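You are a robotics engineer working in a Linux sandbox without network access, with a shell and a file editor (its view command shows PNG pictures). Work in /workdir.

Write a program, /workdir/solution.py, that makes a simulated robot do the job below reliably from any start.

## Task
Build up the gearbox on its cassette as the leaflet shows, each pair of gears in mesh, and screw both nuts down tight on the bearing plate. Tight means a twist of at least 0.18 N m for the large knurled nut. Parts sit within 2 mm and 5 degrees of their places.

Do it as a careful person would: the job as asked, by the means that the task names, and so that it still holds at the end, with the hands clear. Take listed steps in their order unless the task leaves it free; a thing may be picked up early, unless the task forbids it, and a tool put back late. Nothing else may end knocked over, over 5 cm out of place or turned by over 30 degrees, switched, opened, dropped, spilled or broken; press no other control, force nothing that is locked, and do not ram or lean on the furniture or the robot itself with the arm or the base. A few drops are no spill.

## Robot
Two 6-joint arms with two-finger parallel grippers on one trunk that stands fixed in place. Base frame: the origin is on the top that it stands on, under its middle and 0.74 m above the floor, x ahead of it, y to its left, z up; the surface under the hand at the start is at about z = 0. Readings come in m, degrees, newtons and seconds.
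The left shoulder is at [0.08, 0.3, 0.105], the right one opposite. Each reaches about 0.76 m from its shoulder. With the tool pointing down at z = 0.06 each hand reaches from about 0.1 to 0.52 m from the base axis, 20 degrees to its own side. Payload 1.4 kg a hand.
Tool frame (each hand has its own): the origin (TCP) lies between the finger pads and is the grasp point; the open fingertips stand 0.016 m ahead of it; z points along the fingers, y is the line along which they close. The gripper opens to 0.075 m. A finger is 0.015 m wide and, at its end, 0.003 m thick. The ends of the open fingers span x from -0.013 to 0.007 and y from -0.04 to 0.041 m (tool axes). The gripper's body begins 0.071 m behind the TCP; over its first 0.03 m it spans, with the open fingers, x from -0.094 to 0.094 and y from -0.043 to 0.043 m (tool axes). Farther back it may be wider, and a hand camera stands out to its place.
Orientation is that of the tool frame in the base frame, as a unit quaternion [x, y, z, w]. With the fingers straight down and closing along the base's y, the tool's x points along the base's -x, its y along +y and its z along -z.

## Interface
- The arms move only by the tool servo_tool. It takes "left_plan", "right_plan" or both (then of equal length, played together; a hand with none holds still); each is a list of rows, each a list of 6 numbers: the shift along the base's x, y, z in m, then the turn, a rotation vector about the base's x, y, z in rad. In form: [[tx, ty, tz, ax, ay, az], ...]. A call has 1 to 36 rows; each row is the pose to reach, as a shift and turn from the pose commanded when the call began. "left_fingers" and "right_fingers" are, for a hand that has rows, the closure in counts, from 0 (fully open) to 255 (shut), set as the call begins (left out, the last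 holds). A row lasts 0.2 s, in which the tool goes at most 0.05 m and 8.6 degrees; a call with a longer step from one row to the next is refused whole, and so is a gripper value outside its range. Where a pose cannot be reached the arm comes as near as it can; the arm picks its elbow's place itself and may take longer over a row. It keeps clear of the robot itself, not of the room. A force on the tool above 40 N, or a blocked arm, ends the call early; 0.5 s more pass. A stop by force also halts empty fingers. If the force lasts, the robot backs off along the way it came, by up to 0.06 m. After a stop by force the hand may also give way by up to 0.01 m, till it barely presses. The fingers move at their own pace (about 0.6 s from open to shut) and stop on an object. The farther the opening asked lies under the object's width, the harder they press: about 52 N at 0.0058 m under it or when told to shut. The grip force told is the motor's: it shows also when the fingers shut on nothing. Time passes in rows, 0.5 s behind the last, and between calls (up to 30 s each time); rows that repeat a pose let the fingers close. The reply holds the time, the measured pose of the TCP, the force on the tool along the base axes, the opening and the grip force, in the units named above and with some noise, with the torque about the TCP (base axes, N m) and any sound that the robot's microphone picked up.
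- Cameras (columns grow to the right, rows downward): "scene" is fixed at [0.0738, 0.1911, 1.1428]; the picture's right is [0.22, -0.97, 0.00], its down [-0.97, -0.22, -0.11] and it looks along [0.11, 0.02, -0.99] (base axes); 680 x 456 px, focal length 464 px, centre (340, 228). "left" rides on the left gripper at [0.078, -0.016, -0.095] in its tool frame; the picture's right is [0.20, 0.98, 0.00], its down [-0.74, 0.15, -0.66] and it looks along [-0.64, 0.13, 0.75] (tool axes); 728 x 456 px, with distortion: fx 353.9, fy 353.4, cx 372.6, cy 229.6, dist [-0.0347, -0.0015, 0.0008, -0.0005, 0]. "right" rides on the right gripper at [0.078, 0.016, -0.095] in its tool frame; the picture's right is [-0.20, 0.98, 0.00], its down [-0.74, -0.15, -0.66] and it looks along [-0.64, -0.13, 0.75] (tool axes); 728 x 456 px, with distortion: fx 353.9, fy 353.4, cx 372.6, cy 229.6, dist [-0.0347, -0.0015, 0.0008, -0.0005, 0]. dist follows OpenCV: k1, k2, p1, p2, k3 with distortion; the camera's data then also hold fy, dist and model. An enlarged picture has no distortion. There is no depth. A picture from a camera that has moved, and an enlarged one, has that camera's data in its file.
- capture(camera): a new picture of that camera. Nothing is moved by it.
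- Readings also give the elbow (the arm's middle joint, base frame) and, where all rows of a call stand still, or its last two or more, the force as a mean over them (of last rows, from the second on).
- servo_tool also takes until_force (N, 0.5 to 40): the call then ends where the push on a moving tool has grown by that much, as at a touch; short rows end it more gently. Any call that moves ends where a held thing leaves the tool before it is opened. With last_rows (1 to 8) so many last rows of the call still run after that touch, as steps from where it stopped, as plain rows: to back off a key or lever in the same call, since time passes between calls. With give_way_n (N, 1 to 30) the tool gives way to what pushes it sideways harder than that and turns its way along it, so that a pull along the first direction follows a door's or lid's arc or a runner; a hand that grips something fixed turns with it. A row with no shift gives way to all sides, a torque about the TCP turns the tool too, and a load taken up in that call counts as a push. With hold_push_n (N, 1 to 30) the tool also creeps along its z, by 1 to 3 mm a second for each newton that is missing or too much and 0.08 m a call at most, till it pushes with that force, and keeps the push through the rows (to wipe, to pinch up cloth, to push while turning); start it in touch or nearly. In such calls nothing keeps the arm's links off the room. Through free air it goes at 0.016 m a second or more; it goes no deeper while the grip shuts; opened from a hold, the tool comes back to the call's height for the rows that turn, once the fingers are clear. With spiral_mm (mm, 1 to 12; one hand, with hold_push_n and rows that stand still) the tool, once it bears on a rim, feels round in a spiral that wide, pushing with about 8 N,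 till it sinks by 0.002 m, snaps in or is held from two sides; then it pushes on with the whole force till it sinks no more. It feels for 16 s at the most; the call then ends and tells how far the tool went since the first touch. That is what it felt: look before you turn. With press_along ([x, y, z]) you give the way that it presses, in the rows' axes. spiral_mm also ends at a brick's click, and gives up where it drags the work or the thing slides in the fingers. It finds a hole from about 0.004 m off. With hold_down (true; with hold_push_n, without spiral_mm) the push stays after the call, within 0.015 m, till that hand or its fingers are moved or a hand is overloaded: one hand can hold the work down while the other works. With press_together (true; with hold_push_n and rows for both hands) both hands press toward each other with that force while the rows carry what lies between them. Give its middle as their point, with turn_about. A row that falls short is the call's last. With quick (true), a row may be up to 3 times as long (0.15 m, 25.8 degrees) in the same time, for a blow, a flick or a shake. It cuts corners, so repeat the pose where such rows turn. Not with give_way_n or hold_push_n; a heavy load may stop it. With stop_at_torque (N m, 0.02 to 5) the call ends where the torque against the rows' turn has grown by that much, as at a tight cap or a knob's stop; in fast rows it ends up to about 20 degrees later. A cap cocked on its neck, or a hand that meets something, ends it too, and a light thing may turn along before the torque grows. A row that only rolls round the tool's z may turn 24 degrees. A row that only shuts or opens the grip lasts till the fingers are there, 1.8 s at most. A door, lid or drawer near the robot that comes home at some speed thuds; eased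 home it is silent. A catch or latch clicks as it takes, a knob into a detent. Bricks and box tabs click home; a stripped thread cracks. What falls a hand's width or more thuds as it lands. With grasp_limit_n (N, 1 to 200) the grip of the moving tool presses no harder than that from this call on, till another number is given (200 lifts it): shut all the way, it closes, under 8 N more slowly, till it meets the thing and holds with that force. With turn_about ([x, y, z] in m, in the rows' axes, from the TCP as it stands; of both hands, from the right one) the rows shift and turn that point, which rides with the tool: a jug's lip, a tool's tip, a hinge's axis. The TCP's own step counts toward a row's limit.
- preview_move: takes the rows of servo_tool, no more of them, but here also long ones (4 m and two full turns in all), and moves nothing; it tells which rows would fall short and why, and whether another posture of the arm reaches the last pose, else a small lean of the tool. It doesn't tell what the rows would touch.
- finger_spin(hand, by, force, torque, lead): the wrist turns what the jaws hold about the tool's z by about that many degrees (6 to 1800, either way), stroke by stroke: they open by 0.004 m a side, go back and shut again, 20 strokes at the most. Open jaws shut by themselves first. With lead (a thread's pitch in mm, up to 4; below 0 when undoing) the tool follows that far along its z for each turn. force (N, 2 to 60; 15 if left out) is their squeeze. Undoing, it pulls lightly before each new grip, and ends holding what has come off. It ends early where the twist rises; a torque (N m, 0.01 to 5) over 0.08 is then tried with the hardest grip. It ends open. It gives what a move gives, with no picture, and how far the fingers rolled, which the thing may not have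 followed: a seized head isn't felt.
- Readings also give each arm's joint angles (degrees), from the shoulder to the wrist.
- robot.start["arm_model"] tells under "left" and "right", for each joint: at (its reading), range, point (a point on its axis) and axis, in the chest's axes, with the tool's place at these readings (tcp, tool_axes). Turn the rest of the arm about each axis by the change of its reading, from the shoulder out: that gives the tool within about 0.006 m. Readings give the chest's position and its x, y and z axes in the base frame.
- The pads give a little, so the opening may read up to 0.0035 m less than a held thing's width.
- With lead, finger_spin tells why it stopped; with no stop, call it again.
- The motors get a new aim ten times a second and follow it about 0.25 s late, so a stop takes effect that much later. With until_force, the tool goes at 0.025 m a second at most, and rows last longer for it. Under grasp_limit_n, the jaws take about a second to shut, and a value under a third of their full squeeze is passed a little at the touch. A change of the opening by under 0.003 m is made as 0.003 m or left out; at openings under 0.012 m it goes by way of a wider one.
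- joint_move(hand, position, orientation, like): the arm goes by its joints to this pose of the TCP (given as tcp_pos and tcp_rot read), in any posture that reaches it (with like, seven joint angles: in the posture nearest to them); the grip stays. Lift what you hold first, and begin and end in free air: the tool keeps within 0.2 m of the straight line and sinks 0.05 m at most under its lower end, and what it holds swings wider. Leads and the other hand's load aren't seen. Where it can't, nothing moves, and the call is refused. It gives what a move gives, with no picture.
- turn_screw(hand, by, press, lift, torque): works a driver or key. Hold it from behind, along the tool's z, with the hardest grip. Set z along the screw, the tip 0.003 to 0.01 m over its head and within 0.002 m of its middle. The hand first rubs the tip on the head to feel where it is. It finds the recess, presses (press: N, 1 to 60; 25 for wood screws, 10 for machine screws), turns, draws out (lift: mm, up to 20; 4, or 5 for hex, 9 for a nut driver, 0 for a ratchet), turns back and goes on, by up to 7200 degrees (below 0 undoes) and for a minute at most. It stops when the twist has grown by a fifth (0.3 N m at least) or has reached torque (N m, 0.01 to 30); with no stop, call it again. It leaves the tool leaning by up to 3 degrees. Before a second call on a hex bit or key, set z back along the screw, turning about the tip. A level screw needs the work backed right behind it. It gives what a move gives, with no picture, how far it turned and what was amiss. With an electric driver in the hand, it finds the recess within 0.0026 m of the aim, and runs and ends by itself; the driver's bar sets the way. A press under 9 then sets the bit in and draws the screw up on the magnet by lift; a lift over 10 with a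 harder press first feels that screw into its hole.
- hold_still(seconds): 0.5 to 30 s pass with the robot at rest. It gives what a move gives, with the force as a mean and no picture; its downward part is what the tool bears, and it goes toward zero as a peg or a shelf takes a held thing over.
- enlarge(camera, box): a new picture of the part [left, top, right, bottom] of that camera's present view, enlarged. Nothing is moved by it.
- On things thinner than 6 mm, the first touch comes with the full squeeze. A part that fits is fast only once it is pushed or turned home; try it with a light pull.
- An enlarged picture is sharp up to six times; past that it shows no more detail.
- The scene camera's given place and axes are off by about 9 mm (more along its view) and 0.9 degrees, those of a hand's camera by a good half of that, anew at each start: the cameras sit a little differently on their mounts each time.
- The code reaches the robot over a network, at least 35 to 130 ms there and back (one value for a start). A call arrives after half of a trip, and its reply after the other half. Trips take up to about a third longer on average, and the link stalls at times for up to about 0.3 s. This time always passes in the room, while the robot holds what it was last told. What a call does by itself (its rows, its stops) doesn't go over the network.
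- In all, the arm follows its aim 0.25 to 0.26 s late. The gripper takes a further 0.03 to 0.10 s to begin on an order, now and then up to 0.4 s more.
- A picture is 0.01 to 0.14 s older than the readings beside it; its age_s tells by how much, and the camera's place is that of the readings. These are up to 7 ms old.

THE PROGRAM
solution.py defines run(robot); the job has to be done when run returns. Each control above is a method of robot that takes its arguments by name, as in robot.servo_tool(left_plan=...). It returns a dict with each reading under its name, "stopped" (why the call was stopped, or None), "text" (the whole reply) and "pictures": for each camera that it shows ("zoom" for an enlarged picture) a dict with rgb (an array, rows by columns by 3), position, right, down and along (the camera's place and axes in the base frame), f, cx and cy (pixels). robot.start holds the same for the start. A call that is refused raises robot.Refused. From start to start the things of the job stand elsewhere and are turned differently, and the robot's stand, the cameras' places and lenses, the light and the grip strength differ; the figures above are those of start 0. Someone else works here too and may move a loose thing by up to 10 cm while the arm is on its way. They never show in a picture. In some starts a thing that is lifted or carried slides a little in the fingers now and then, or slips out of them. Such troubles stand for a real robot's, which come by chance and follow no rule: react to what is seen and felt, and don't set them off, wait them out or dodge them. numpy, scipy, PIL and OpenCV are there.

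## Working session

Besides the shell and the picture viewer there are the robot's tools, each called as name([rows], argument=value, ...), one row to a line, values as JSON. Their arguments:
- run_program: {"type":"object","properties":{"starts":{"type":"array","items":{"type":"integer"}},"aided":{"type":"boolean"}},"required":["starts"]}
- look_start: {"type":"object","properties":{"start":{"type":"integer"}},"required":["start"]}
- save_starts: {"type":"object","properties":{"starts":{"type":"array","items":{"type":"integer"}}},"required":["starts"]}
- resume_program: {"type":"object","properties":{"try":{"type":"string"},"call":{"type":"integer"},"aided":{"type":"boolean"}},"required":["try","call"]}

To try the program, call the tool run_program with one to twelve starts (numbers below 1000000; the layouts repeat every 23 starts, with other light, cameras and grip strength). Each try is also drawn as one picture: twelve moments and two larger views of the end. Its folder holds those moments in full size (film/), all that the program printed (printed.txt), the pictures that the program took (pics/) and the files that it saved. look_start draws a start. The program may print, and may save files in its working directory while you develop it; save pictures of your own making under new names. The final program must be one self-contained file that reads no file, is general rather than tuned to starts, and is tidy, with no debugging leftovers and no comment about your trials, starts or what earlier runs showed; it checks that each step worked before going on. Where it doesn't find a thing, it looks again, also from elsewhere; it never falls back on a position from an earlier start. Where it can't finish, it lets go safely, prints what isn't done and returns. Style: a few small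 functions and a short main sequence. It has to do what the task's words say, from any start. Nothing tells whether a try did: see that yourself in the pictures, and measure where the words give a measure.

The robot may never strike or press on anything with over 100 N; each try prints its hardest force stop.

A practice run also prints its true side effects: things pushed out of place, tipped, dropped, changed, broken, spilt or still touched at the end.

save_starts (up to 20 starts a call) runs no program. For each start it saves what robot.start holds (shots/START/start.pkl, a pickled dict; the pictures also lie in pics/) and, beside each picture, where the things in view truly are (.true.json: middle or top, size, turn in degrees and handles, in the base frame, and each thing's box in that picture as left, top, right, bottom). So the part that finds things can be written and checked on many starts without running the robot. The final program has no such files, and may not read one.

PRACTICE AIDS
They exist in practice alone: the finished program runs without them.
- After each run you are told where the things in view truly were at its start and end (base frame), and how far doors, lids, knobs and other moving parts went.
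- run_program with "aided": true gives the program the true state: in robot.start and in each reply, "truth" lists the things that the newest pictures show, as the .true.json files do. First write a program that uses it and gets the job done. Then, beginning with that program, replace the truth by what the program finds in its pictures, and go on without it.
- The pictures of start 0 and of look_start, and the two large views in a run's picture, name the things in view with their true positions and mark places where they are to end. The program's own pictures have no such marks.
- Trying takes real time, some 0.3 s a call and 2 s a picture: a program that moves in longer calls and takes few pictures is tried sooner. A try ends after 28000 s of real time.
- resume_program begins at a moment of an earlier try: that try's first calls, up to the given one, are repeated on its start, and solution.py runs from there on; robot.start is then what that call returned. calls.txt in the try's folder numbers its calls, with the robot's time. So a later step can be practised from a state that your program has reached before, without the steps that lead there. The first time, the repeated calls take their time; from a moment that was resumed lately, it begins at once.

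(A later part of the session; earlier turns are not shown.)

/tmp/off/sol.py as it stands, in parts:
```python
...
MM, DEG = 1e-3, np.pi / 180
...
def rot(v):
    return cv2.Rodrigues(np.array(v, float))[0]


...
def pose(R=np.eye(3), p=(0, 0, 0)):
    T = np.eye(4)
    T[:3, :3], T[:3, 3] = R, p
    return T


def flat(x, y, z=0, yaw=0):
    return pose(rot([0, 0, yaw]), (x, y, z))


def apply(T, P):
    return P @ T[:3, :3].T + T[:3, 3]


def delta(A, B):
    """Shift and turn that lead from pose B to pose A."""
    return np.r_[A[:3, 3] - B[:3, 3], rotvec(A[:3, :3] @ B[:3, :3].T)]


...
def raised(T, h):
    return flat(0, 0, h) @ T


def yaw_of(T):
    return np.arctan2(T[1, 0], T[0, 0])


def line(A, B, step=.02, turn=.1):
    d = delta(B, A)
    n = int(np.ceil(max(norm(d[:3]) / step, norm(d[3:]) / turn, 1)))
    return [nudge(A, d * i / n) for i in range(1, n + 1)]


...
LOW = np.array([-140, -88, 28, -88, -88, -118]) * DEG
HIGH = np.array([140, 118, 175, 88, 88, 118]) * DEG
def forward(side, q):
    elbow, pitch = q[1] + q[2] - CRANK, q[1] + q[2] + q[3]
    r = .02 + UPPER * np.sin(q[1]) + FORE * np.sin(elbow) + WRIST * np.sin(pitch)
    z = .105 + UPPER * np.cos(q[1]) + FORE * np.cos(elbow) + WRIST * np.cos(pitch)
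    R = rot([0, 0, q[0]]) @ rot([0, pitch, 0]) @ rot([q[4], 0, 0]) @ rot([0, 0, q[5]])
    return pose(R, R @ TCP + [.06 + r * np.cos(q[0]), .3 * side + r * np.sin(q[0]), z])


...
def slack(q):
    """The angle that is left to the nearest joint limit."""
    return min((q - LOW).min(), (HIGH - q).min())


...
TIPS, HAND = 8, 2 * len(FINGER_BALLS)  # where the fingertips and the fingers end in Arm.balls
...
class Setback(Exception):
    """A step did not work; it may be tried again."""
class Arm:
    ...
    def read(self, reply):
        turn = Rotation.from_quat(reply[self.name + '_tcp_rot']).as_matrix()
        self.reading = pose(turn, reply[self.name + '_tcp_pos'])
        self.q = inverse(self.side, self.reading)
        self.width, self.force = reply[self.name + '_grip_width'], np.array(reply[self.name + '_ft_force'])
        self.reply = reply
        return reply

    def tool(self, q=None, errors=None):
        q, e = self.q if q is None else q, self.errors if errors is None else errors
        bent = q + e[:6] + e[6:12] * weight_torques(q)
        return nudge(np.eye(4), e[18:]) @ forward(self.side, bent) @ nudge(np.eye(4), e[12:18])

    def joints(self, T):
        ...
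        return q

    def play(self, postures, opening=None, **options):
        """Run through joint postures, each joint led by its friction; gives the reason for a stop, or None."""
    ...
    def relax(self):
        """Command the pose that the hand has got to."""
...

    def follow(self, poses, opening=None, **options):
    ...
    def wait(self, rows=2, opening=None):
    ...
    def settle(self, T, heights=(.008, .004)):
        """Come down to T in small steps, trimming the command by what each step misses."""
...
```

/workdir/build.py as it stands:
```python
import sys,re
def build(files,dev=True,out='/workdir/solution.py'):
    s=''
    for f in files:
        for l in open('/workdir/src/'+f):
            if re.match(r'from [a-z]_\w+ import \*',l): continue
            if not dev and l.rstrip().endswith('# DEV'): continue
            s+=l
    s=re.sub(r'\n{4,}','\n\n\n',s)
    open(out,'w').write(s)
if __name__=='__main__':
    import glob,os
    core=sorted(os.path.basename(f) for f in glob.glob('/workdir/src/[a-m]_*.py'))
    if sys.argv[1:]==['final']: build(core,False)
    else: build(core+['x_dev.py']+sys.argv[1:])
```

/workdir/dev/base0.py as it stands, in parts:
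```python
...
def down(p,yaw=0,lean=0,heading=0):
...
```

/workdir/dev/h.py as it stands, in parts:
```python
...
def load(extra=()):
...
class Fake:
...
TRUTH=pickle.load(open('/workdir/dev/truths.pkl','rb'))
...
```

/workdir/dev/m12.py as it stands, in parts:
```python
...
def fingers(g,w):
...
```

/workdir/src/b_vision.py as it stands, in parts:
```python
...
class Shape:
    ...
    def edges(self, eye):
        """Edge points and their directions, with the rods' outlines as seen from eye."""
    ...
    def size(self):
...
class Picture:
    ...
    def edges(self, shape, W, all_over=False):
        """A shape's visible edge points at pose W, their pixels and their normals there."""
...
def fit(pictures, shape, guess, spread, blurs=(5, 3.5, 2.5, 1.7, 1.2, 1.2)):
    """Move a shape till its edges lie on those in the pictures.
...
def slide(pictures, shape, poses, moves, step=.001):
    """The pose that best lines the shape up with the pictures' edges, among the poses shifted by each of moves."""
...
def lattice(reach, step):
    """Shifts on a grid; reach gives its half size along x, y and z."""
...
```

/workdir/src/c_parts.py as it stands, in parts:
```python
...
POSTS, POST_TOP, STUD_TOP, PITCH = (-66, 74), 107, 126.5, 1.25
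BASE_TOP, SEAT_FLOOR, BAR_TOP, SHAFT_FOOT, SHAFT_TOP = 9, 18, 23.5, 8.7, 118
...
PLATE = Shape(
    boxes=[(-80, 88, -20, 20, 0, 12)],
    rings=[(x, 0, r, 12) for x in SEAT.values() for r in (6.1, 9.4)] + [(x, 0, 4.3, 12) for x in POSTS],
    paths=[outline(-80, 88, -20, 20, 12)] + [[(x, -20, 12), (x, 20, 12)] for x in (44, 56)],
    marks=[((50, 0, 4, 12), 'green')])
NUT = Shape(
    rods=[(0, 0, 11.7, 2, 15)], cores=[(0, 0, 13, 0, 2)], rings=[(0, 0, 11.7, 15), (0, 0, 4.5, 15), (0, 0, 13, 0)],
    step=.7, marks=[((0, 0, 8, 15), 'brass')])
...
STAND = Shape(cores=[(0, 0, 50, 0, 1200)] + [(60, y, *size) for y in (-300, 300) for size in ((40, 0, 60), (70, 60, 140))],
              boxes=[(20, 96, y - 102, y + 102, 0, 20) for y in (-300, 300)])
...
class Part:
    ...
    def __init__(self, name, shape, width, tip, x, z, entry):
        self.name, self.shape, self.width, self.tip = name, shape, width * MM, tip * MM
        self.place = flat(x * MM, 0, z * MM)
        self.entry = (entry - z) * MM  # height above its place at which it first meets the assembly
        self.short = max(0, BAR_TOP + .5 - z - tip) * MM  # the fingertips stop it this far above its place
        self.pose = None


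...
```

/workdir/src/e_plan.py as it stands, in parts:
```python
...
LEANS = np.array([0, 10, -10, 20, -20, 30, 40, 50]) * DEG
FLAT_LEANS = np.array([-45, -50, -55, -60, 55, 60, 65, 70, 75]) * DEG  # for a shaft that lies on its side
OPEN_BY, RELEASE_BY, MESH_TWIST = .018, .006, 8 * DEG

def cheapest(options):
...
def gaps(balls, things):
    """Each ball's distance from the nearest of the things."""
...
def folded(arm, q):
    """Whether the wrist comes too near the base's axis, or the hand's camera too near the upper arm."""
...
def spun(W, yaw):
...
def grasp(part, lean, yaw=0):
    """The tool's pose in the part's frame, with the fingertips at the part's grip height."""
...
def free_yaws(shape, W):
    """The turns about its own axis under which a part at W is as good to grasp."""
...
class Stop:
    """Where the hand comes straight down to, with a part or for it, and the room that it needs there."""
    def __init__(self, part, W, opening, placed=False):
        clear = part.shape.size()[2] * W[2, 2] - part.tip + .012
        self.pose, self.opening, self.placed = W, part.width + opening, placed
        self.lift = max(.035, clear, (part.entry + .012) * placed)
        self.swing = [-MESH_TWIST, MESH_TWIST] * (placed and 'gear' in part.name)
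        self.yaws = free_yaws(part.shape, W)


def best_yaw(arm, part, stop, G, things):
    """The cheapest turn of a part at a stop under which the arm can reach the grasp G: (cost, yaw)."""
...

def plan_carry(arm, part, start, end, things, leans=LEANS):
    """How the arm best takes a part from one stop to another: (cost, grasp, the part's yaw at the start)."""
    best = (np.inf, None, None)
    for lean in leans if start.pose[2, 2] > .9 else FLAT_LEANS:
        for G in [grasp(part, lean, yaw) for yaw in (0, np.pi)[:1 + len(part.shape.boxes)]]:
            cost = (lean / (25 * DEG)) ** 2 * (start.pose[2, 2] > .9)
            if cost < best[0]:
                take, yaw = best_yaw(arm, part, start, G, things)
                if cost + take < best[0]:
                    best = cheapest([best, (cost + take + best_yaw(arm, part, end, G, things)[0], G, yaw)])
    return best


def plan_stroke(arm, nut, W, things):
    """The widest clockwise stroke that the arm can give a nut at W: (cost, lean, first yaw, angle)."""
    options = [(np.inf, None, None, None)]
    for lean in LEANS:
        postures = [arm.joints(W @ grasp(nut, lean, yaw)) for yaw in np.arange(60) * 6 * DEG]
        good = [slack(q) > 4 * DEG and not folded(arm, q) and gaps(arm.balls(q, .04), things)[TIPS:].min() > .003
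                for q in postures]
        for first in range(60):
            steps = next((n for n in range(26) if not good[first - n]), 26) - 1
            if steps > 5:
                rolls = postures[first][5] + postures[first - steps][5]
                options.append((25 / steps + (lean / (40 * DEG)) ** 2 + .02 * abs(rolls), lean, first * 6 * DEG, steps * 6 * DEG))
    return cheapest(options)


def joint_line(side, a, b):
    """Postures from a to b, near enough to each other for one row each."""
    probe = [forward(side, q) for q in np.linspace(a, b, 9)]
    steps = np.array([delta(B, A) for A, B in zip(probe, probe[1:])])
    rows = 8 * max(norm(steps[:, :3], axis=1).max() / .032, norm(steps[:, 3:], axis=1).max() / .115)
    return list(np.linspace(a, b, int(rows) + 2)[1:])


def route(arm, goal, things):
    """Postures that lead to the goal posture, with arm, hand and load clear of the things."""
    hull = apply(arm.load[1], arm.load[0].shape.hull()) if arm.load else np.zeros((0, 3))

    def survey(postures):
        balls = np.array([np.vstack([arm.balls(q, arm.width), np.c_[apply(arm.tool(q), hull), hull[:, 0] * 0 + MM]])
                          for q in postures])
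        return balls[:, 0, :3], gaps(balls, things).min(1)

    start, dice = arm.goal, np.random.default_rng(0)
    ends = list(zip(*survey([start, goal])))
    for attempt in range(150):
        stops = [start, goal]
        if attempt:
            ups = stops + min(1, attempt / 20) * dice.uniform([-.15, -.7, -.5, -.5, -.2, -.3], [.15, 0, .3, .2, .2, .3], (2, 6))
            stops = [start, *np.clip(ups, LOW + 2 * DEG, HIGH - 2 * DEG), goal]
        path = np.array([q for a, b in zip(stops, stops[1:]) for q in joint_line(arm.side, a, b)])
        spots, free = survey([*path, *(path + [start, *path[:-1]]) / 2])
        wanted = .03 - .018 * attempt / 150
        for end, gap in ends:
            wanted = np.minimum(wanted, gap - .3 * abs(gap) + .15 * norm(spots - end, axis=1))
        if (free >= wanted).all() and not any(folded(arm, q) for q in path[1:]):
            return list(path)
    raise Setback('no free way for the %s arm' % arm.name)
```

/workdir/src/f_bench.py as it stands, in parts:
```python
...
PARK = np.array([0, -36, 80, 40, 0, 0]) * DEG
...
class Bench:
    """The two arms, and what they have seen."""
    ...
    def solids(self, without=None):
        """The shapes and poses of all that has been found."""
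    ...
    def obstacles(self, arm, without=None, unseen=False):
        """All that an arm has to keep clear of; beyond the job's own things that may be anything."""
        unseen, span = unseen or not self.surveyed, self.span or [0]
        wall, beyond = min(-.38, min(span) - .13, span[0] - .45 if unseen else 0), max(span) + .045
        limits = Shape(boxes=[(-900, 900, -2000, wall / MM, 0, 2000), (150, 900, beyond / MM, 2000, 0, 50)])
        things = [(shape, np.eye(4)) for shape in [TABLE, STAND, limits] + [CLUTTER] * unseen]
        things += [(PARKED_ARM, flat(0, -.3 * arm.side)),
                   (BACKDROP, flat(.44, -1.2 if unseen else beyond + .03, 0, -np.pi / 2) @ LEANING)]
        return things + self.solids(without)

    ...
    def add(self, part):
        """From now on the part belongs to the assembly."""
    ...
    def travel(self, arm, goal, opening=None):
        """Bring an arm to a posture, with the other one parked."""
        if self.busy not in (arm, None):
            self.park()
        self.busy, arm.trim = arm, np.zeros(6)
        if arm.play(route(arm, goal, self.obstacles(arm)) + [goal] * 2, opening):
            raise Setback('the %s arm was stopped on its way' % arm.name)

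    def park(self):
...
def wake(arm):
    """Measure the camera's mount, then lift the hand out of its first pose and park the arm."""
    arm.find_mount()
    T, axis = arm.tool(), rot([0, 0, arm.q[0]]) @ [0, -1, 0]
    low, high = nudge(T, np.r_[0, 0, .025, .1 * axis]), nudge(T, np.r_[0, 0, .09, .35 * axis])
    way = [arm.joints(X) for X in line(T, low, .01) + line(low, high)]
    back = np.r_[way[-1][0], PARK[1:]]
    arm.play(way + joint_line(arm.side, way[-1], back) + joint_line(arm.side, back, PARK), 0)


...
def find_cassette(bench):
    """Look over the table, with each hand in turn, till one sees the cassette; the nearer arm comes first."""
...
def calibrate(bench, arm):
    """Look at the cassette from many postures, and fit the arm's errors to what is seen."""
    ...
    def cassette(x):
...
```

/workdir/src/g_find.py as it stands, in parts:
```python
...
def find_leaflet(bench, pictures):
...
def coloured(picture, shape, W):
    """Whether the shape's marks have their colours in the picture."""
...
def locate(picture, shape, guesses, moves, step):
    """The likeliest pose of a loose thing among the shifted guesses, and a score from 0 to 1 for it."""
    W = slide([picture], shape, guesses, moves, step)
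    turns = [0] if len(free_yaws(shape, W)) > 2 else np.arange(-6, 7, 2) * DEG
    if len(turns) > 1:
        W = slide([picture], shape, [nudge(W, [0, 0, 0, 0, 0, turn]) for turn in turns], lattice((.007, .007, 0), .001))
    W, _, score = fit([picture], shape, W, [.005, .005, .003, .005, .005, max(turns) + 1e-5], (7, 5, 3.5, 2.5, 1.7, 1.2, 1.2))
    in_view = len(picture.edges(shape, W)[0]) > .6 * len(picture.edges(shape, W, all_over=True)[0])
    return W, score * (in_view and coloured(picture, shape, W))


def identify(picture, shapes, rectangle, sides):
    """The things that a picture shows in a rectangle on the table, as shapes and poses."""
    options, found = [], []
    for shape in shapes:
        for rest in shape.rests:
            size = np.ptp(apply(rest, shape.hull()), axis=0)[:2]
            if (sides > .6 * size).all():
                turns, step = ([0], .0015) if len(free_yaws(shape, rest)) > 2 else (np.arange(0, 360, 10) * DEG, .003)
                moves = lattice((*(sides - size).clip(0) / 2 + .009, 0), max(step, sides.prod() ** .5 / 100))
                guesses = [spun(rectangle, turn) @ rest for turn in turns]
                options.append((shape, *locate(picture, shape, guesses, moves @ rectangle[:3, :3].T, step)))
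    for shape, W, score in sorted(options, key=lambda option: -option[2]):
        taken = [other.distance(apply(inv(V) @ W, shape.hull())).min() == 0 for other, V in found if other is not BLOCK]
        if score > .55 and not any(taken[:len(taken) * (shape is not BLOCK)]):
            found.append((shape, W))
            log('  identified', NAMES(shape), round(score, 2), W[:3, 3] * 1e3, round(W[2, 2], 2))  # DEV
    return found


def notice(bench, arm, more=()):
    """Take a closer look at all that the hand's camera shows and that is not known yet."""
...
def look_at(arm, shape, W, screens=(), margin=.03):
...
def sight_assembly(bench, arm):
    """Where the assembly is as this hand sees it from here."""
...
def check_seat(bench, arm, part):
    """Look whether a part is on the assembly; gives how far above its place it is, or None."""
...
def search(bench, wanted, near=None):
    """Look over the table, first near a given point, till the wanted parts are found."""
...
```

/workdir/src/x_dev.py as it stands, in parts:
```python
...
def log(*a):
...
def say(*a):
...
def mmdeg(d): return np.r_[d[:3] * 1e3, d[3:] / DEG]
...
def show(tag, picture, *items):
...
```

```bash
cd /workdir; mkdir -p old; mv src/t_*.py old/; python3 - <<'E'
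import re
def sub(f,a,b):
    s=open('src/'+f).read(); assert a in s,(f,a); open('src/'+f,'w').write(s.replace(a,b))
sub('c_parts.py','''        self.entry = (entry - z) * MM  # height above its place at which it first meets the assembly
        self.short = max(0, BAR_TOP + .5 - z - tip) * MM  # the fingertips stop it this far above its place
''','''        self.short = max(0, BAR_TOP + .5 - z - tip) * MM  # the fingertips stop it this far above its place
        self.entry = (entry - z) * MM - self.short  # and this far above that it first meets the assembly
''')
sub('e_plan.py','''MESH_TWIST = .018, .006, 8 * DEG''','''MESH_TWIST = .018, .006, 11 * DEG''')
sub('e_plan.py','''        self.yaws = free_yaws(part.shape, W)
''','''        self.yaws, self.leans = free_yaws(part.shape, W), LEANS
''')
sub('e_plan.py','''def plan_carry(arm, part, start, end, things, leans=LEANS):''','''def plan_carry(arm, part, start, end, things):''')
sub('e_plan.py','''    for lean in leans if start''','''    for lean in end.leans if start''')
s=open('src/e_plan.py').read()
a=s.index('def plan_stroke'); b=s.index('def joint_line')
s=s[:a]+'''def plan_stroke(arm, nut, stop, things):
    """Restrict a nut's stop to the grasp that allows the widest clockwise stroke."""
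    options = []
    for lean in LEANS:
        tools = [stop.pose @ grasp(nut, lean, yaw) for yaw in np.arange(60) * 6 * DEG]
        postures = [arm.joints(T) for T in tools]
        good = [slack(q) > 4 * DEG and not folded(arm, q) and gaps(arm.balls(q, .04), things)[TIPS:].min() > .003
                for q in postures]
        for first in range(60):
            steps = next((n for n in range(26) if not good[first - n]), 26) - 1
            if steps > 5 and slack(arm.joints(raised(tools[first], stop.lift))) > 5 * DEG:
                rolls = postures[first][5] + postures[first - steps][5]
                options.append((25 / steps + (lean / (40 * DEG)) ** 2 + .02 * abs(rolls), lean, first, steps))
    if not options:
        raise Setback('the nut cannot be turned from here')
    _, lean, first, steps = cheapest(options)
    stop.leans, stop.yaws, stop.swing = [lean], [first * 6 * DEG], [-steps * 6 * DEG]


'''+s[b:]
a=s.index('def joint_line')
s=s[:a]+'''def joint_line(side, a, b):
    """Postures from a to b, near enough to each other for half a row each."""
    probe = [forward(side, q) for q in np.linspace(a, b, 9)]
    steps = np.array([delta(B, A) for A, B in zip(probe, probe[1:])])
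    rows = 8 * max(norm(steps[:, :3], axis=1).max() / .016, norm(steps[:, 3:], axis=1).max() / .058)
    return list(np.linspace(a, b, int(rows) + 2)[1:])


def route(arm, goal, opening, things):
    """Postures that lead to the goal posture, with arm, hand and load clear of the things; slower near them."""
    hull = apply(arm.load[1], arm.load[0].shape.hull()) if arm.load else np.zeros((0, 3))

    def survey(postures):
        balls = np.array([np.vstack([arm.balls(q, opening), np.c_[apply(arm.tool(q), hull), hull[:, 0] * 0 + MM]])
                          for q in postures])
        return balls[..., :3], gaps(balls, things)

    def clear(postures, margin):
        spots, free = survey(postures)
        for end, gap in ends:
            margin = np.minimum(margin, np.minimum(gap - .3 * abs(gap), .01) + .15 * norm(spots - end, axis=2))
        return (free >= margin).all() and not any(folded(arm, q) for q in postures[1:])

    start, dice = arm.goal, np.random.default_rng(0)
    ends = list(zip(*survey([start, goal])))
    for attempt in range(300):
        ups = [arm.joints(raised(arm.tool(q), dice.uniform(0, .14) * (attempt > 0))) for q in (start, goal)]
        ups += min(1, attempt / 40) * dice.random((2, 1)) * dice.uniform([-.3, -.9, -.6, -.6, -.3, -.4], [.3, 0, .4, .3, .3, .4], (2, 6))
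        stops = [start, *np.clip(ups, LOW + 2 * DEG, HIGH - 2 * DEG), goal]
        path = [q for a, b in zip(stops, stops[1:]) for q in joint_line(arm.side, a, b)]
        if all(clear(path[::stride], .03 - .02 * attempt / 300) for stride in (5, 1)):
            log('route', attempt, len(path))  # DEV
            return [q for i, (q, gap) in enumerate(zip(path, survey(path)[1])) if i % 2 or gap.min() < .03]
    raise Setback('no free way for the %s arm' % arm.name)
'''
open('src/e_plan.py','w').write(s)
sub('f_bench.py','''        return things + self.solids(without)''','''        return things + self.solids(arm.load[0] if arm.load else without)''')
sub('f_bench.py','''route(arm, goal, self.obstacles(arm))''','''route(arm, goal, arm.width if opening is None else opening, self.obstacles(arm))''')
sub('f_bench.py','''    arm.play(way + joint_line(arm.side, way[-1], back) + joint_line(arm.side, back, PARK), 0)''',
'''    arm.play(way + (joint_line(arm.side, way[-1], back) + joint_line(arm.side, back, PARK))[::2] + [PARK], 0)''')
sub('g_find.py','''    in_view = len(picture.edges(shape, W)[0]) > .6 * len(picture.edges(shape, W, all_over=True)[0])
    return W, score * (in_view and coloured(picture, shape, W))''','''    return W, score * coloured(picture, shape, W)''')
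sub('g_find.py','''        if score > .55 and not any(''','''        in_view = len(picture.edges(shape, W)[0]) > .6 * len(picture.edges(shape, W, all_over=True)[0])
        if score > .55 and in_view and not any(''')
E
cat > src/h_work.py <<'E'
from g_find import *


# ---------------------------------------------------------------- choosing the next carry

def place_of(bench, part):
    stop = Stop(part, raised(bench.cassette @ part.place, part.short), RELEASE_BY, placed=True)
    if part.shape is NUT:
        plan_stroke(bench.arms[0], part, stop, bench.obstacles(bench.arms[0], part))
    return stop


def whereabouts(bench, part, opening):
    return Stop(part, part.pose, opening, placed=norm(delta(part.pose, bench.cassette @ part.place)[:2]) < .008)


def free_spots(bench, part):
    """Random poses on the table, well clear of everything, at which the part may be put down."""
    things = bench.solids(part) + [(STAND, np.eye(4))]
    for x, y, yaw in bench.dice.uniform([.12, min(bench.span), 0], [.42, max(bench.span), 2 * np.pi], (400, 3)):
        W = flat(x, y, 0, yaw)
        hull = apply(W, part.shape.hull())
        if gaps(np.c_[hull, np.full(len(hull), .025)], things).min() > 0:
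            yield W


def choose(bench, part):
    """The next carry: (arm, grasp, the part's yaw, stop). It leads to the part's place, or to a spot for a new grasp."""
    main, start, place = bench.arms[0], whereabouts(bench, part, OPEN_BY), place_of(bench, part)
    things = bench.obstacles(main, part)
    best, detour = (*plan_carry(main, part, start, place, things), main, place), 0
    for arm in bench.arms:
        detour += 20 if 'shaft' in part.name else 3
        for count, W in enumerate(free_spots(bench, part)):
            if best[0] < detour + 1 + count / 15 or count > 60:
                break
            calibrate(bench, arm)
            spot = Stop(part, W, RELEASE_BY)
            cost, G, yaw = plan_carry(arm, part, start, spot, bench.obstacles(arm, part))
            if cost + detour < best[0]:
                cost += detour + plan_carry(main, part, Stop(part, W, OPEN_BY), place, things)[0]
                best = cheapest([best, (cost, G, yaw, arm, spot)])
    cost, G, yaw, arm, stop = best
    if G is None:
        raise Setback('no grasp was found')
    log('choose', part.name, arm.name, 'cost %.1f lean %.0f' % (cost, np.arccos(-G[2, 2]) / DEG), 'placed' if stop.placed else stop.pose[:2, 3])  # DEV
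    return arm, G, yaw, stop


# ---------------------------------------------------------------- taking and carrying

def holding(arm):
    return abs(arm.width - arm.load[0].width + .001) < .004


def in_hand(arm):
    """Look how the part sits in the fingers."""
    if not holding(arm):
        raise Setback('the part is not in the fingers')
    (part, H), T = arm.load, arm.tool()
    picture, long = look_at(arm, part.shape, T @ H), part.shape.size().max() > .1
    guesses = [T @ pose(rot([0, pivot * DEG, 0])) @ H for pivot in (range(-16, 17, 2) if long else [0])]
    W = slide([picture], part.shape, guesses, lattice((.01, 0, .01), .001) @ T[:3, :3].T)
    axes = np.kron(np.eye(2), T[:3, :3])
    spread = np.diag([.002, .0007, .002, .015, .04, .02 if part.shape is PLATE else .001])
    W, _, score = fit([picture], part.shape, W, axes @ spread ** 2 @ axes.T)
    log('in hand', round(score, 2), mmdeg(delta(inv(T) @ W, H))); show('hand ' + part.name, picture, (part.shape, W))  # DEV
    if score > .35:
        arm.load = part, inv(T) @ W


def take(bench, arm, part, G, yaw):
    """Go over the part, look at it and round it again, grasp it and lift it."""
    stop = whereabouts(bench, part, OPEN_BY)
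    bench.travel(arm, arm.joints(raised(spun(stop.pose, yaw) @ G, stop.lift)), stop.opening)
    picture = look_at(arm, part.shape, part.pose, bench.solids(part), .05)
    W, score = locate(picture, part.shape, [part.pose], lattice((.015, .015, 0), .001), .001)
    log('found', round(score, 2), mmdeg(delta(W, part.pose))); show('take ' + part.name, picture, (part.shape, W))  # DEV
    part.pose = W if score > .45 else None
    notice(bench, arm)
    if part.pose is not W:
        raise Setback('the part is not where it was')
    stop.pose, stop.yaws, T = W, [yaw], spun(W, yaw) @ G
    if best_yaw(arm, part, stop, G, bench.obstacles(arm, part))[1] is None:
        raise Setback('the part needs another grasp')
    try:
        arm.go(raised(T, stop.lift))
        arm.settle(T, (.01, .004))
        arm.wait(5, 0)
        arm.load = part, inv(G)
    finally:
        arm.go(raised(T, stop.lift))
    in_hand(arm)


def hover(bench, arm, stop):
    """Carry the held part over a stop; gives its pose there, turned as suits the arm."""
    for _ in range(4):
        part, H = arm.load
        _, yaw = best_yaw(arm, part, stop, inv(H), bench.obstacles(arm))
        if yaw is None:
            break
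        bench.travel(arm, arm.joints(raised(spun(stop.pose, yaw), stop.lift) @ inv(H)))
        in_hand(arm)
        if norm(delta(arm.load[1], H) * [1, 1, 1, .05, .05, .05]) < .005:
            return spun(stop.pose, yaw)
    raise Setback('the part sits badly in the fingers')


def release(arm, lift):
    part, _ = arm.load
    arm.relax()
    arm.wait(3, part.width + RELEASE_BY)
    arm.load = None
    arm.go(raised(arm.tool(), lift))
    arm.wait()


def set_down(bench, arm, stop):
    W = hover(bench, arm, stop)
    part, H = arm.load
    arm.settle(raised(W, part.entry * stop.placed + .002) @ inv(H))
    arm.go(raised(W, -.004) @ inv(H), .003)
    part.pose = W
    release(arm, stop.lift)


# ---------------------------------------------------------------- fitting

STIR = [(r * np.cos(a), r * np.sin(a), 0) for a in np.arange(24) * np.pi / 4 for r in [.0015 + a / 9000]] + [(0, 0, 0)]
MESH = [(.002, .5), (0, 1), (-.001, 1), (-.002, .5), (-.003, 0), (-.004, -.5), (-.005, -1), (-.005, -1), (-.006, -.5),
        (-.007, 0), (-.008, .5), (-.008, .5), (-.008, -.2), (-.008, 0)]


def move_load(arm, poses, **options):
    """Lead the held part through poses; gives the height at which it has come to rest."""
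    _, H = arm.load
    if arm.follow([W @ inv(H) for W in poses], **options) and not holding(arm):
        raise Setback('the part has left the fingers')
    return (arm.tool() @ H)[2, 3]


def lower(arm, goal):
    """Let the held part down to goal, stirring where it sticks and twisting a gear into mesh; tells if it got there."""
    part, _ = arm.load
    here = part.entry
    for h in [*np.arange(part.entry - .006, .004, -.016), .003 if 'gear' in part.name else -.005]:
        way = line(raised(goal, here), raised(goal, h), .003)
        stirred, here = [flat(*shift) @ way[-1] for shift in STIR], h
        tight = max(h + .003, .002) if part.entry > .008 else -1
        if move_load(arm, way) - goal[2, 3] > tight:
            log('stir', round(h, 4), (arm.tool() @ arm.load[1])[2, 3] - goal[2, 3])  # DEV
            if move_load(arm, stirred) - goal[2, 3] > max(h + .003, .0035):
                return False
    for side in (1, -1, 1) * ('gear' in part.name):
        left = move_load(arm, [spun(raised(goal, h), side * twist * MESH_TWIST) for h, twist in MESH]) - goal[2, 3]
        log('mesh', round(left, 4))  # DEV
        if left < .0035:
            return True
    return 'gear' not in part.name


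def stroke(arm, nut, first, angle):
    """Turn the held nut clockwise about the axis of the pose nut; gives whether the twist stopped it."""
    way = [spun(nut, first + turn) @ inv(arm.load[1]) for turn in np.linspace(0, angle, int(-angle / .1) + 2)[1:]]
    return bool(arm.follow(way, stop_at_torque=.25))


def catch_thread(arm, goal, angle):
    """Set the held nut on its stud and give it a first stroke; tells whether it then resists a light pull."""
    part, _ = arm.load
    pressed = raised(goal, part.entry - .004)
    move_load(arm, line(raised(goal, part.entry), pressed, .002))
    stroke(arm, pressed, 0, angle)
    before = (arm.tool() @ arm.load[1])[2, 3]
    after = move_load(arm, [spun(raised(goal, part.entry + h), angle) for h in (0, .002, .004, .006)])
    log('pull', before - goal[2, 3], after - goal[2, 3])  # DEV
    return after - before < .003


def insert(bench, arm, stop):
    """Put the held part on the assembly; gives its pose there as this hand sees it."""
    part, _ = arm.load
    for _ in range(4):
        W = hover(bench, arm, stop)
        goal = sight_assembly(bench, arm) @ inv(bench.cassette) @ W
        arm.settle(raised(goal, part.entry + .002) @ inv(arm.load[1]))
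        if catch_thread(arm, goal, *stop.swing) if part.shape is NUT else lower(arm, goal):
            return goal
        arm.go(raised(arm.tool(), goal[2, 3] + stop.lift - (arm.tool() @ arm.load[1])[2, 3]), .006)
    raise Setback('the part does not go in')


def tighten(arm, axis):
    """Twist the held nut further by small steps, till the wrist tells a twist well over the one asked for."""
    T = arm.tool()
    for turn in np.arange(1, 16) * DEG:
        arm.follow([spun(axis, -turn) @ inv(axis) @ T] * 2)
        log('tighten', turn / DEG, arm.reply[arm.name + '_torque'], yaw_of(arm.tool() @ inv(T)) / DEG)  # DEV
        if abs(arm.reply[arm.name + '_torque'][2]) > .33:
            return True
    return False


def screw(arm, goal, stop):
    """Run the held nut down its stud, stroke by stroke; tells whether it has become tight."""
    nut, _ = arm.load
    (angle,), G = stop.swing, grasp(nut, *stop.leans)
    height, tight = nut.entry - .001, False
    for _ in range(int(height / (PITCH * MM) * 2 * np.pi / -angle) + 12):
        turned = (yaw_of(inv(goal) @ arm.tool() @ inv(G)) - 1) % -(2 * np.pi) + 1
        height = max(0, height + PITCH * MM * turned / (2 * np.pi))
        W = raised(goal, height)
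        arm.wait(3, nut.width + .014)
        arm.follow([spun(W, turn) @ G for turn in np.linspace(turned, 0, int(abs(turned) / .1) + 2)])
        arm.wait(4, 0)
        arm.load = nut, inv(G)
        log('stroke', round(height, 4), round(turned / DEG), mmdeg(delta(arm.tool(), W @ G)))  # DEV
        if not holding(arm):
            break
        tight = stroke(arm, W, 0, angle) and tighten(arm, W)
        if tight:
            break
    return tight


# ---------------------------------------------------------------- the job

def recover(bench):
    """After a setback: put a held part back where it was taken from, or note that it is lost."""
    arm = bench.busy
    if arm and arm.load:
        part, _ = arm.load
        arm.wait()
        if holding(arm):
            set_down(bench, arm, whereabouts(bench, part, RELEASE_BY))
        else:
            arm.load, part.pose = None, None


def advance(bench, part):
    """One carry of a part; tells whether it then is in its place."""
    if part.pose is None:
        search(bench, [part], bench.busy.tool()[:3, 3])
    if part.pose is None:
        raise Setback('the part was not found')
    arm, G, yaw, stop = choose(bench, part)
    take(bench, arm, part, G, yaw)
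    if not stop.placed:
        set_down(bench, arm, stop)
        return False
    goal = insert(bench, arm, stop)
    fast = part.shape is not NUT or screw(arm, goal, stop)
    release(arm, stop.lift)
    part.pose = None
    height = check_seat(bench, arm, part)
    return fast and height is not None and height < .002


def mount(bench, part):
    say('=====', part.name, bench.busy.reply['t'], round(time.process_time()))  # DEV
    for _ in range(10):
        try:
            recover(bench)
            if advance(bench, part):
                return bench.add(part)
        except (Setback, bench.arms[0].robot.Refused) as why:
            print('%s: %s; trying again' % (part.name, why))
            log('SETBACK', why)  # DEV
    raise Setback('the %s could not be fitted' % part.name)


def survey(bench):
    for arm in bench.arms:
        wake(arm)
    find_cassette(bench)
    find_leaflet(bench, calibrate(bench, bench.arms[0]))
    search(bench, bench.loose)
    bench.surveyed = True


def run(robot):
    bench = Bench(robot)
    try:
        survey(bench)
        while bench.loose:
            mount(bench, bench.loose[0])
    except (Setback, robot.Refused) as why:
        print('Stopped: %s. Not done: %s.' % (why, ', '.join(part.name for part in bench.loose)))
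    recover(bench)
    bench.park()
    say('END', bench.arms[0].reply['t'], round(time.process_time()))  # DEV
E
cat > dev/k1.py <<'E'
# offline kinematic walk through all layouts: choose + routes
from h import *
S=load(); import numpy as np,time
from numpy.linalg import inv,norm
DEG=S.DEG
def truth_bench(k):
    b=S.Bench(Fake(k)); pool=list(TRUTH[k]); lf=[x for x in pool if x['name']=='gearbox leaflet']
    L=S.flat(*lf[0]['centre'][:2],0,lf[0]['yaw']*DEG); K=L@S.flat(0,-.319)
    KS=json.load(open('/workdir/dev/cass.json')) if os.path.exists('/workdir/dev/cass.json') else {}
    if str(k) in KS: K=S.flat(*KS[str(k)][:2],0,KS[str(k)][2]*DEG)
    b.cassette=K; b.span=[K[1,3]]; b.surveyed=True; b.arms.sort(key=lambda a:-a.side*K[1,3])
    b.furniture=[(S.LEAFLET,L@S.flat(0,-.0965)@S.LEANING)]+[(S.BLOCK,S.flat(*x['centre'][:2],0,x['yaw']*DEG)) for x in pool if x['name']=='shaft block']
    for p in b.loose:
        t=[t for t in pool if all(w in t['name'].split() for w in p.name.split()) and not(p.name=='bearing' and 'plate' in t['name'])]
        if t:
            t=t[0]; pool.remove(t); p.pose=S.flat(*t['centre'][:2],t['foot_top_z'][0],t['yaw']*DEG)@S.flat(-.004*(p.name=='plate'),0); b.span.append(p.pose[1,3])
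            if 'shaft' in p.name and t['foot_top_z'][1]<.05: p.pose=S.flat(*t['centre'][:2],0,t['yaw']*DEG)@p.shape.rests[1]
    for a in b.arms: a.sightings=[0]*20; a.goal=S.PARK
    return b
if __name__=='__main__':
  for k in map(int,sys.argv[1:]):
    b=truth_bench(k); out=[]; t0=time.time()
    def go(arm,T,op):
        q=T if T.ndim==1 else arm.joints(T); n=len(S.route(arm,q,op,b.obstacles(arm))); arm.goal=q; return n
    for p in list(b.loose):
        o=''
        try:
            while p.pose is not None:
                arm,G,yaw,stop=S.choose(b,p); st=S.whereabouts(b,p,S.OPEN_BY)
                o+='%s%d'%('' if arm is b.arms[0] else 'X',round(np.arccos(-G[2,2])/DEG))
                go(arm,S.raised(S.spun(st.pose,yaw)@G,st.lift),st.opening); arm.load=(p,inv(G))
                y=S.best_yaw(arm,p,stop,G,b.obstacles(arm))[1]
                go(arm,S.raised(S.spun(stop.pose,y),stop.lift)@G,p.width); arm.load=None; p.pose=stop.pose
                if stop.placed:
                    if p.name=='nut': o+='s%d'%round(-stop.swing[0]/DEG)
                    break
                o+='>'
            else: o='?'
        except S.Setback as e: o+='#'+str(e)[:12]; b.arms[0].load=b.arms[1].load=None
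        out.append(o); b.add(p)
    try: go(b.arms[0],S.PARK,0)
    except S.Setback: out.append('#park')
    print(k,b.cassette[:2,3],' '.join('%3s'%o for o in out),round(time.time()-t0),flush=True)
E
cd dev; timeout 560 python3 k1.py 0 1 2 3 4 13 16; grep -h route /tmp/off/log.txt | awk '{print $2}' | sort -n | uniq -c | tr '\n' ' '
```

```text
Traceback (most recent call last):
  File "/workdir/dev/k1.py", line 29, in <module>
    arm,G,yaw,stop=S.choose(b,p); st=S.whereabouts(b,p,S.OPEN_BY)
                   ~~~~~~~~^^^^^
  File "/tmp/off/sol.py", line 1026, in choose
    main, start, place = bench.arms[0], whereabouts(bench, part, OPEN_BY), place_of(bench, part)
                                        ~~~~~~~~~~~^^^^^^^^^^^^^^^^^^^^^^
  File "/tmp/off/sol.py", line 1011, in whereabouts
    return Stop(part, part.pose, opening, placed=norm(delta(part.pose, bench.cassette @ part.place)[:2]) < .008)
  File "/tmp/off/sol.py", line 600, in __init__
    self.swing = [-MESH_TWIST, MESH_TWIST] * (placed and 'gear' in part.name)
                 ~~~~~~~~~~~~~~~~~~~~~~~~~~^~~~~~~~~~~~~~~~~~~~~~~~~~~~~~~~~~
TypeError: can't multiply sequence by non-int of type 'numpy.bool'
```

```bash
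cd /workdir; sed -i "s/self.swing = \[-MESH_TWIST, MESH_TWIST\] \* (placed and 'gear' in part.name)/self.swing = [-MESH_TWIST, MESH_TWIST] if placed and 'gear' in part.name else []/" src/e_plan.py; cd dev; timeout 560 python3 k1.py 0 1 2 3 4 13 16; grep -h route /tmp/off/log.txt | awk '{print $2}' | sort -n | uniq -c | tr '\n' ' '
```

```text
0 [0.3  0.23]  10  10  10  10  20  10  20  20  10  10  40 X10>10 10s150 10s150 8
1 [0.31 0.23]  10   0  10  10  20  10  20  10  10  10  10  30 40>10s150 20>10s150 55
2 [0.32 0.05]   0  20  10  10   ?  20  20  20  10  20  10 X10>10 10s150 20s120 8
3 [0.29 0.23]  10   0  10  10  20  10  20  40 20#no free way   10  10 X20>10 10s150 10s150 41
4 [0.26 0.11]   0   0 #no grasp was  10  20  30  20  40   ?  30  10  30 10s150 10s150 7
13 [ 0.26 -0.39]  10  10  10  10  20  20  20   ?  10  10  10   0 10s144 10s150 6
16 [ 0.24 -0.21]  20   ?  10  10 20>20  10  20   ?  20  10  10   0 10s150 20>10s132 51
     64 0     109 1       6 2       3 3       2 4       3 5       4 6       1 7       2 11       1 12       1 16       1 21       3 37       1 38       1 44       1 77       1 285 
```

```bash
cd /workdir; python3 build.py; python3 -c "import ast;ast.parse(open('solution.py').read())"
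```

```text
(no output)
```

run_program(starts=[0,7])

```text
start 0: the program crashed; ended at 97 s after 43 calls; force stops 0; side effects: none; picture: runs/030_start0/film.png
truly, at the start (base frame, m): ball bearing middle [0.159, 0.415, 0.005], turned -167.0 degrees; ball bearing middle [0.274, 0.02, 0.005], turned 62.0 degrees; input shaft middle [0.365, 0.303, 0.054], turned -17.0 degrees; output shaft middle [0.446, 0.334, 0.059], turned -115.0 degrees; white banded output gear middle [0.44, 0.036, 0.01], turned -121.0 degrees; yellow banded output gear middle [0.18, -0.101, 0.01], turned 68.0 degrees; yellow banded input gear middle [0.461, 0.164, 0.01], turned -123.0 degrees; red banded output gear middle [0.383, -0.112, 0.01], turned 109.0 degrees; red banded input gear middle [0.443, 0.515, 0.01], turned -26.0 degrees; blue banded output gear middle [0.175, 0.208, 0.01], turned -126.0 degrees; bearing plate middle [0.552, -0.146, 0.006], turned -97.0 degrees; large knurled nut middle [0.371, 0.439, 0.008], turned -44.0 degrees; large knurled nut middle [0.329, -0.041, 0.008], turned 131.0 degrees; shaft block middle [0.457, 0.359, 0.012], turned -115.0 degrees; gearbox leaflet middle [0.623, 0.217, 0.133], turned -93.0 degrees; blue relay middle [0.294, 0.608, 0.022], turned -90.0 degrees
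truly, at the end (base frame, m): ball bearing middle [0.274, 0.02, 0.005], turned 62.0 degrees; input shaft middle [0.365, 0.303, 0.054], turned -17.0 degrees; output shaft middle [0.446, 0.334, 0.059], turned -115.0 degrees; white banded output gear middle [0.44, 0.036, 0.01], turned -121.0 degrees; yellow banded output gear middle [0.18, -0.101, 0.01], turned 68.0 degrees; yellow banded input gear middle [0.461, 0.164, 0.01], turned -123.0 degrees; red banded output gear middle [0.383, -0.112, 0.01], turned 109.0 degrees; red banded input gear middle [0.443, 0.515, 0.01], turned -26.0 degrees; blue banded output gear middle [0.175, 0.208, 0.01], turned -126.0 degrees; blue banded input gear middle [0.263, 0.317, 0.01], turned 33.0 degrees; bearing plate middle [0.552, -0.146, 0.006], turned -97.0 degrees; large knurled nut middle [0.371, 0.439, 0.008], turned -44.0 degrees; large knurled nut middle [0.329, -0.041, 0.008], turned 131.0 degrees; gearbox leaflet middle [0.623, 0.217, 0.133], turned -93.0 degrees; shaft block middle [0.457, 0.359, 0.012], turned -115.0 degrees; ignition module middle [0.377, 0.648, 0.031], turned -90.0 degrees
Traceback (most recent call last):
  File "solution.py", line 1282, in run
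    survey(bench)
    ~~~~~~^^^^^^^
  File "solution.py", line 1274, in survey
    find_leaflet(bench, calibrate(bench, bench.arms[0]))
    ~~~~~~~~~~~~^^^^^^^^^^^^^^^^^^^^^^^^^^^^^^^^^^^^^^^^
  File "solution.py", line 885, in find_leaflet
    W = slide(pictures, LEAFLET, guesses, lattice((.04, .14, 0), .004), .004)
  File "solution.py", line 310, in slide
    gx, gy = (sample(image, U) for image in picture.slopes(round(blur)))
    ^^^^^^
  File "solution.py", line 310, in <genexpr>
    gx, gy = (sample(image, U) for image in picture.slopes(round(blur)))
              ~~~~~~^^^^^^^^^^
  File "solution.py", line 273, in sample
    return cv2.remap(image, u[..., 0], u[..., 1], cv2.INTER_LINEAR)
           ~~~~~~~~~^^^^^^^^^^^^^^^^^^^^^^^^^^^^^^^^^^^^^^^^^^^^^^^
cv2.error: OpenCV(4.12.0) /io/opencv/modules/imgproc/src/imgwarp.cpp:1703: error: (-215:Assertion failed) !_map1.empty() in function 'remap'

start 7: the program crashed; ended at 108 s after 44 calls; force stops 0; side effects: none; picture: runs/030_start7/film.png
truly, at the start (base frame, m): ball bearing middle [0.213, 0.077, 0.005], turned -178.0 degrees; ball bearing middle [0.187, 0.273, 0.005], turned -10.0 degrees; input shaft middle [0.269, 0.276, 0.054], turned -60.0 degrees; output shaft middle [0.419, 0.247, 0.059], turned -123.0 degrees; white banded output gear middle [0.193, 0.166, 0.01], turned 27.0 degrees; yellow banded output gear middle [0.335, -0.134, 0.01], turned -174.0 degrees; yellow banded input gear middle [0.406, 0.164, 0.01], turned 168.0 degrees; red banded output gear middle [0.421, -0.025, 0.01], turned -127.0 degrees; red banded input gear middle [0.456, 0.461, 0.01], turned 146.0 degrees; blue banded output gear middle [0.321, -0.266, 0.01], turned 167.0 degrees; blue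 banded input gear middle [0.254, 0.491, 0.01], turned 2.0 degrees; bearing plate middle [0.214, -0.015, 0.006], turned 171.0 degrees; large knurled nut middle [0.436, 0.091, 0.008], turned -129.0 degrees; large knurled nut middle [0.469, -0.136, 0.008], turned 156.0 degrees; shaft block middle [0.434, 0.27, 0.012], turned -123.0 degrees; gearbox leaflet middle [0.631, 0.108, 0.133], turned -90.0 degrees
truly, at the end (base frame, m): ball bearing middle [0.213, 0.077, 0.005], turned -178.0 degrees; ball bearing middle [0.187, 0.273, 0.005], turned -10.0 degrees; input shaft middle [0.269, 0.276, 0.054], turned -60.0 degrees; output shaft middle [0.419, 0.247, 0.059], turned -123.0 degrees; white banded output gear middle [0.193, 0.166, 0.01], turned 27.0 degrees; yellow banded output gear middle [0.335, -0.134, 0.01], turned -174.0 degrees; yellow banded input gear middle [0.406, 0.164, 0.01], turned 168.0 degrees; red banded output gear middle [0.421, -0.025, 0.01], turned -127.0 degrees; red banded input gear middle [0.456, 0.461, 0.01], turned 146.0 degrees; blue banded output gear middle [0.321, -0.266, 0.01], turned 167.0 degrees; blue banded input gear middle [0.254, 0.491, 0.01], turned 2.0 degrees; bearing plate middle [0.214, -0.015, 0.006], turned 171.0 degrees; large knurled nut middle [0.436, 0.091, 0.008], turned -129.0 degrees; large knurled nut middle [0.469, -0.136, 0.008], turned 156.0 degrees; gearbox leaflet middle [0.631, 0.108, 0.133], turned -90.0 degrees; shaft block middle [0.434, 0.27, 0.012], turned -123.0 degrees
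Traceback (most recent call last):
  File "solution.py", line 1282, in run
    survey(bench)
    ~~~~~~^^^^^^^
  File "solution.py", line 1274, in survey
    find_leaflet(bench, calibrate(bench, bench.arms[0]))
    ~~~~~~~~~~~~^^^^^^^^^^^^^^^^^^^^^^^^^^^^^^^^^^^^^^^^
  File "solution.py", line 885, in find_leaflet
    W = slide(pictures, LEAFLET, guesses, lattice((.04, .14, 0), .004), .004)
  File "solution.py", line 310, in slide
    gx, gy = (sample(image, U) for image in picture.slopes(round(blur)))
    ^^^^^^
  File "solution.py", line 310, in <genexpr>
    gx, gy = (sample(image, U) for image in picture.slopes(round(blur)))
              ~~~~~~^^^^^^^^^^
  File "solution.py", line 273, in sample
    return cv2.remap(image, u[..., 0], u[..., 1], cv2.INTER_LINEAR)
           ~~~~~~~~~^^^^^^^^^^^^^^^^^^^^^^^^^^^^^^^^^^^^^^^^^^^^^^^
cv2.error: OpenCV(4.12.0) /io/opencv/modules/imgproc/src/imgwarp.cpp:1703: error: (-215:Assertion failed) !_map1.empty() in function 'remap'
```

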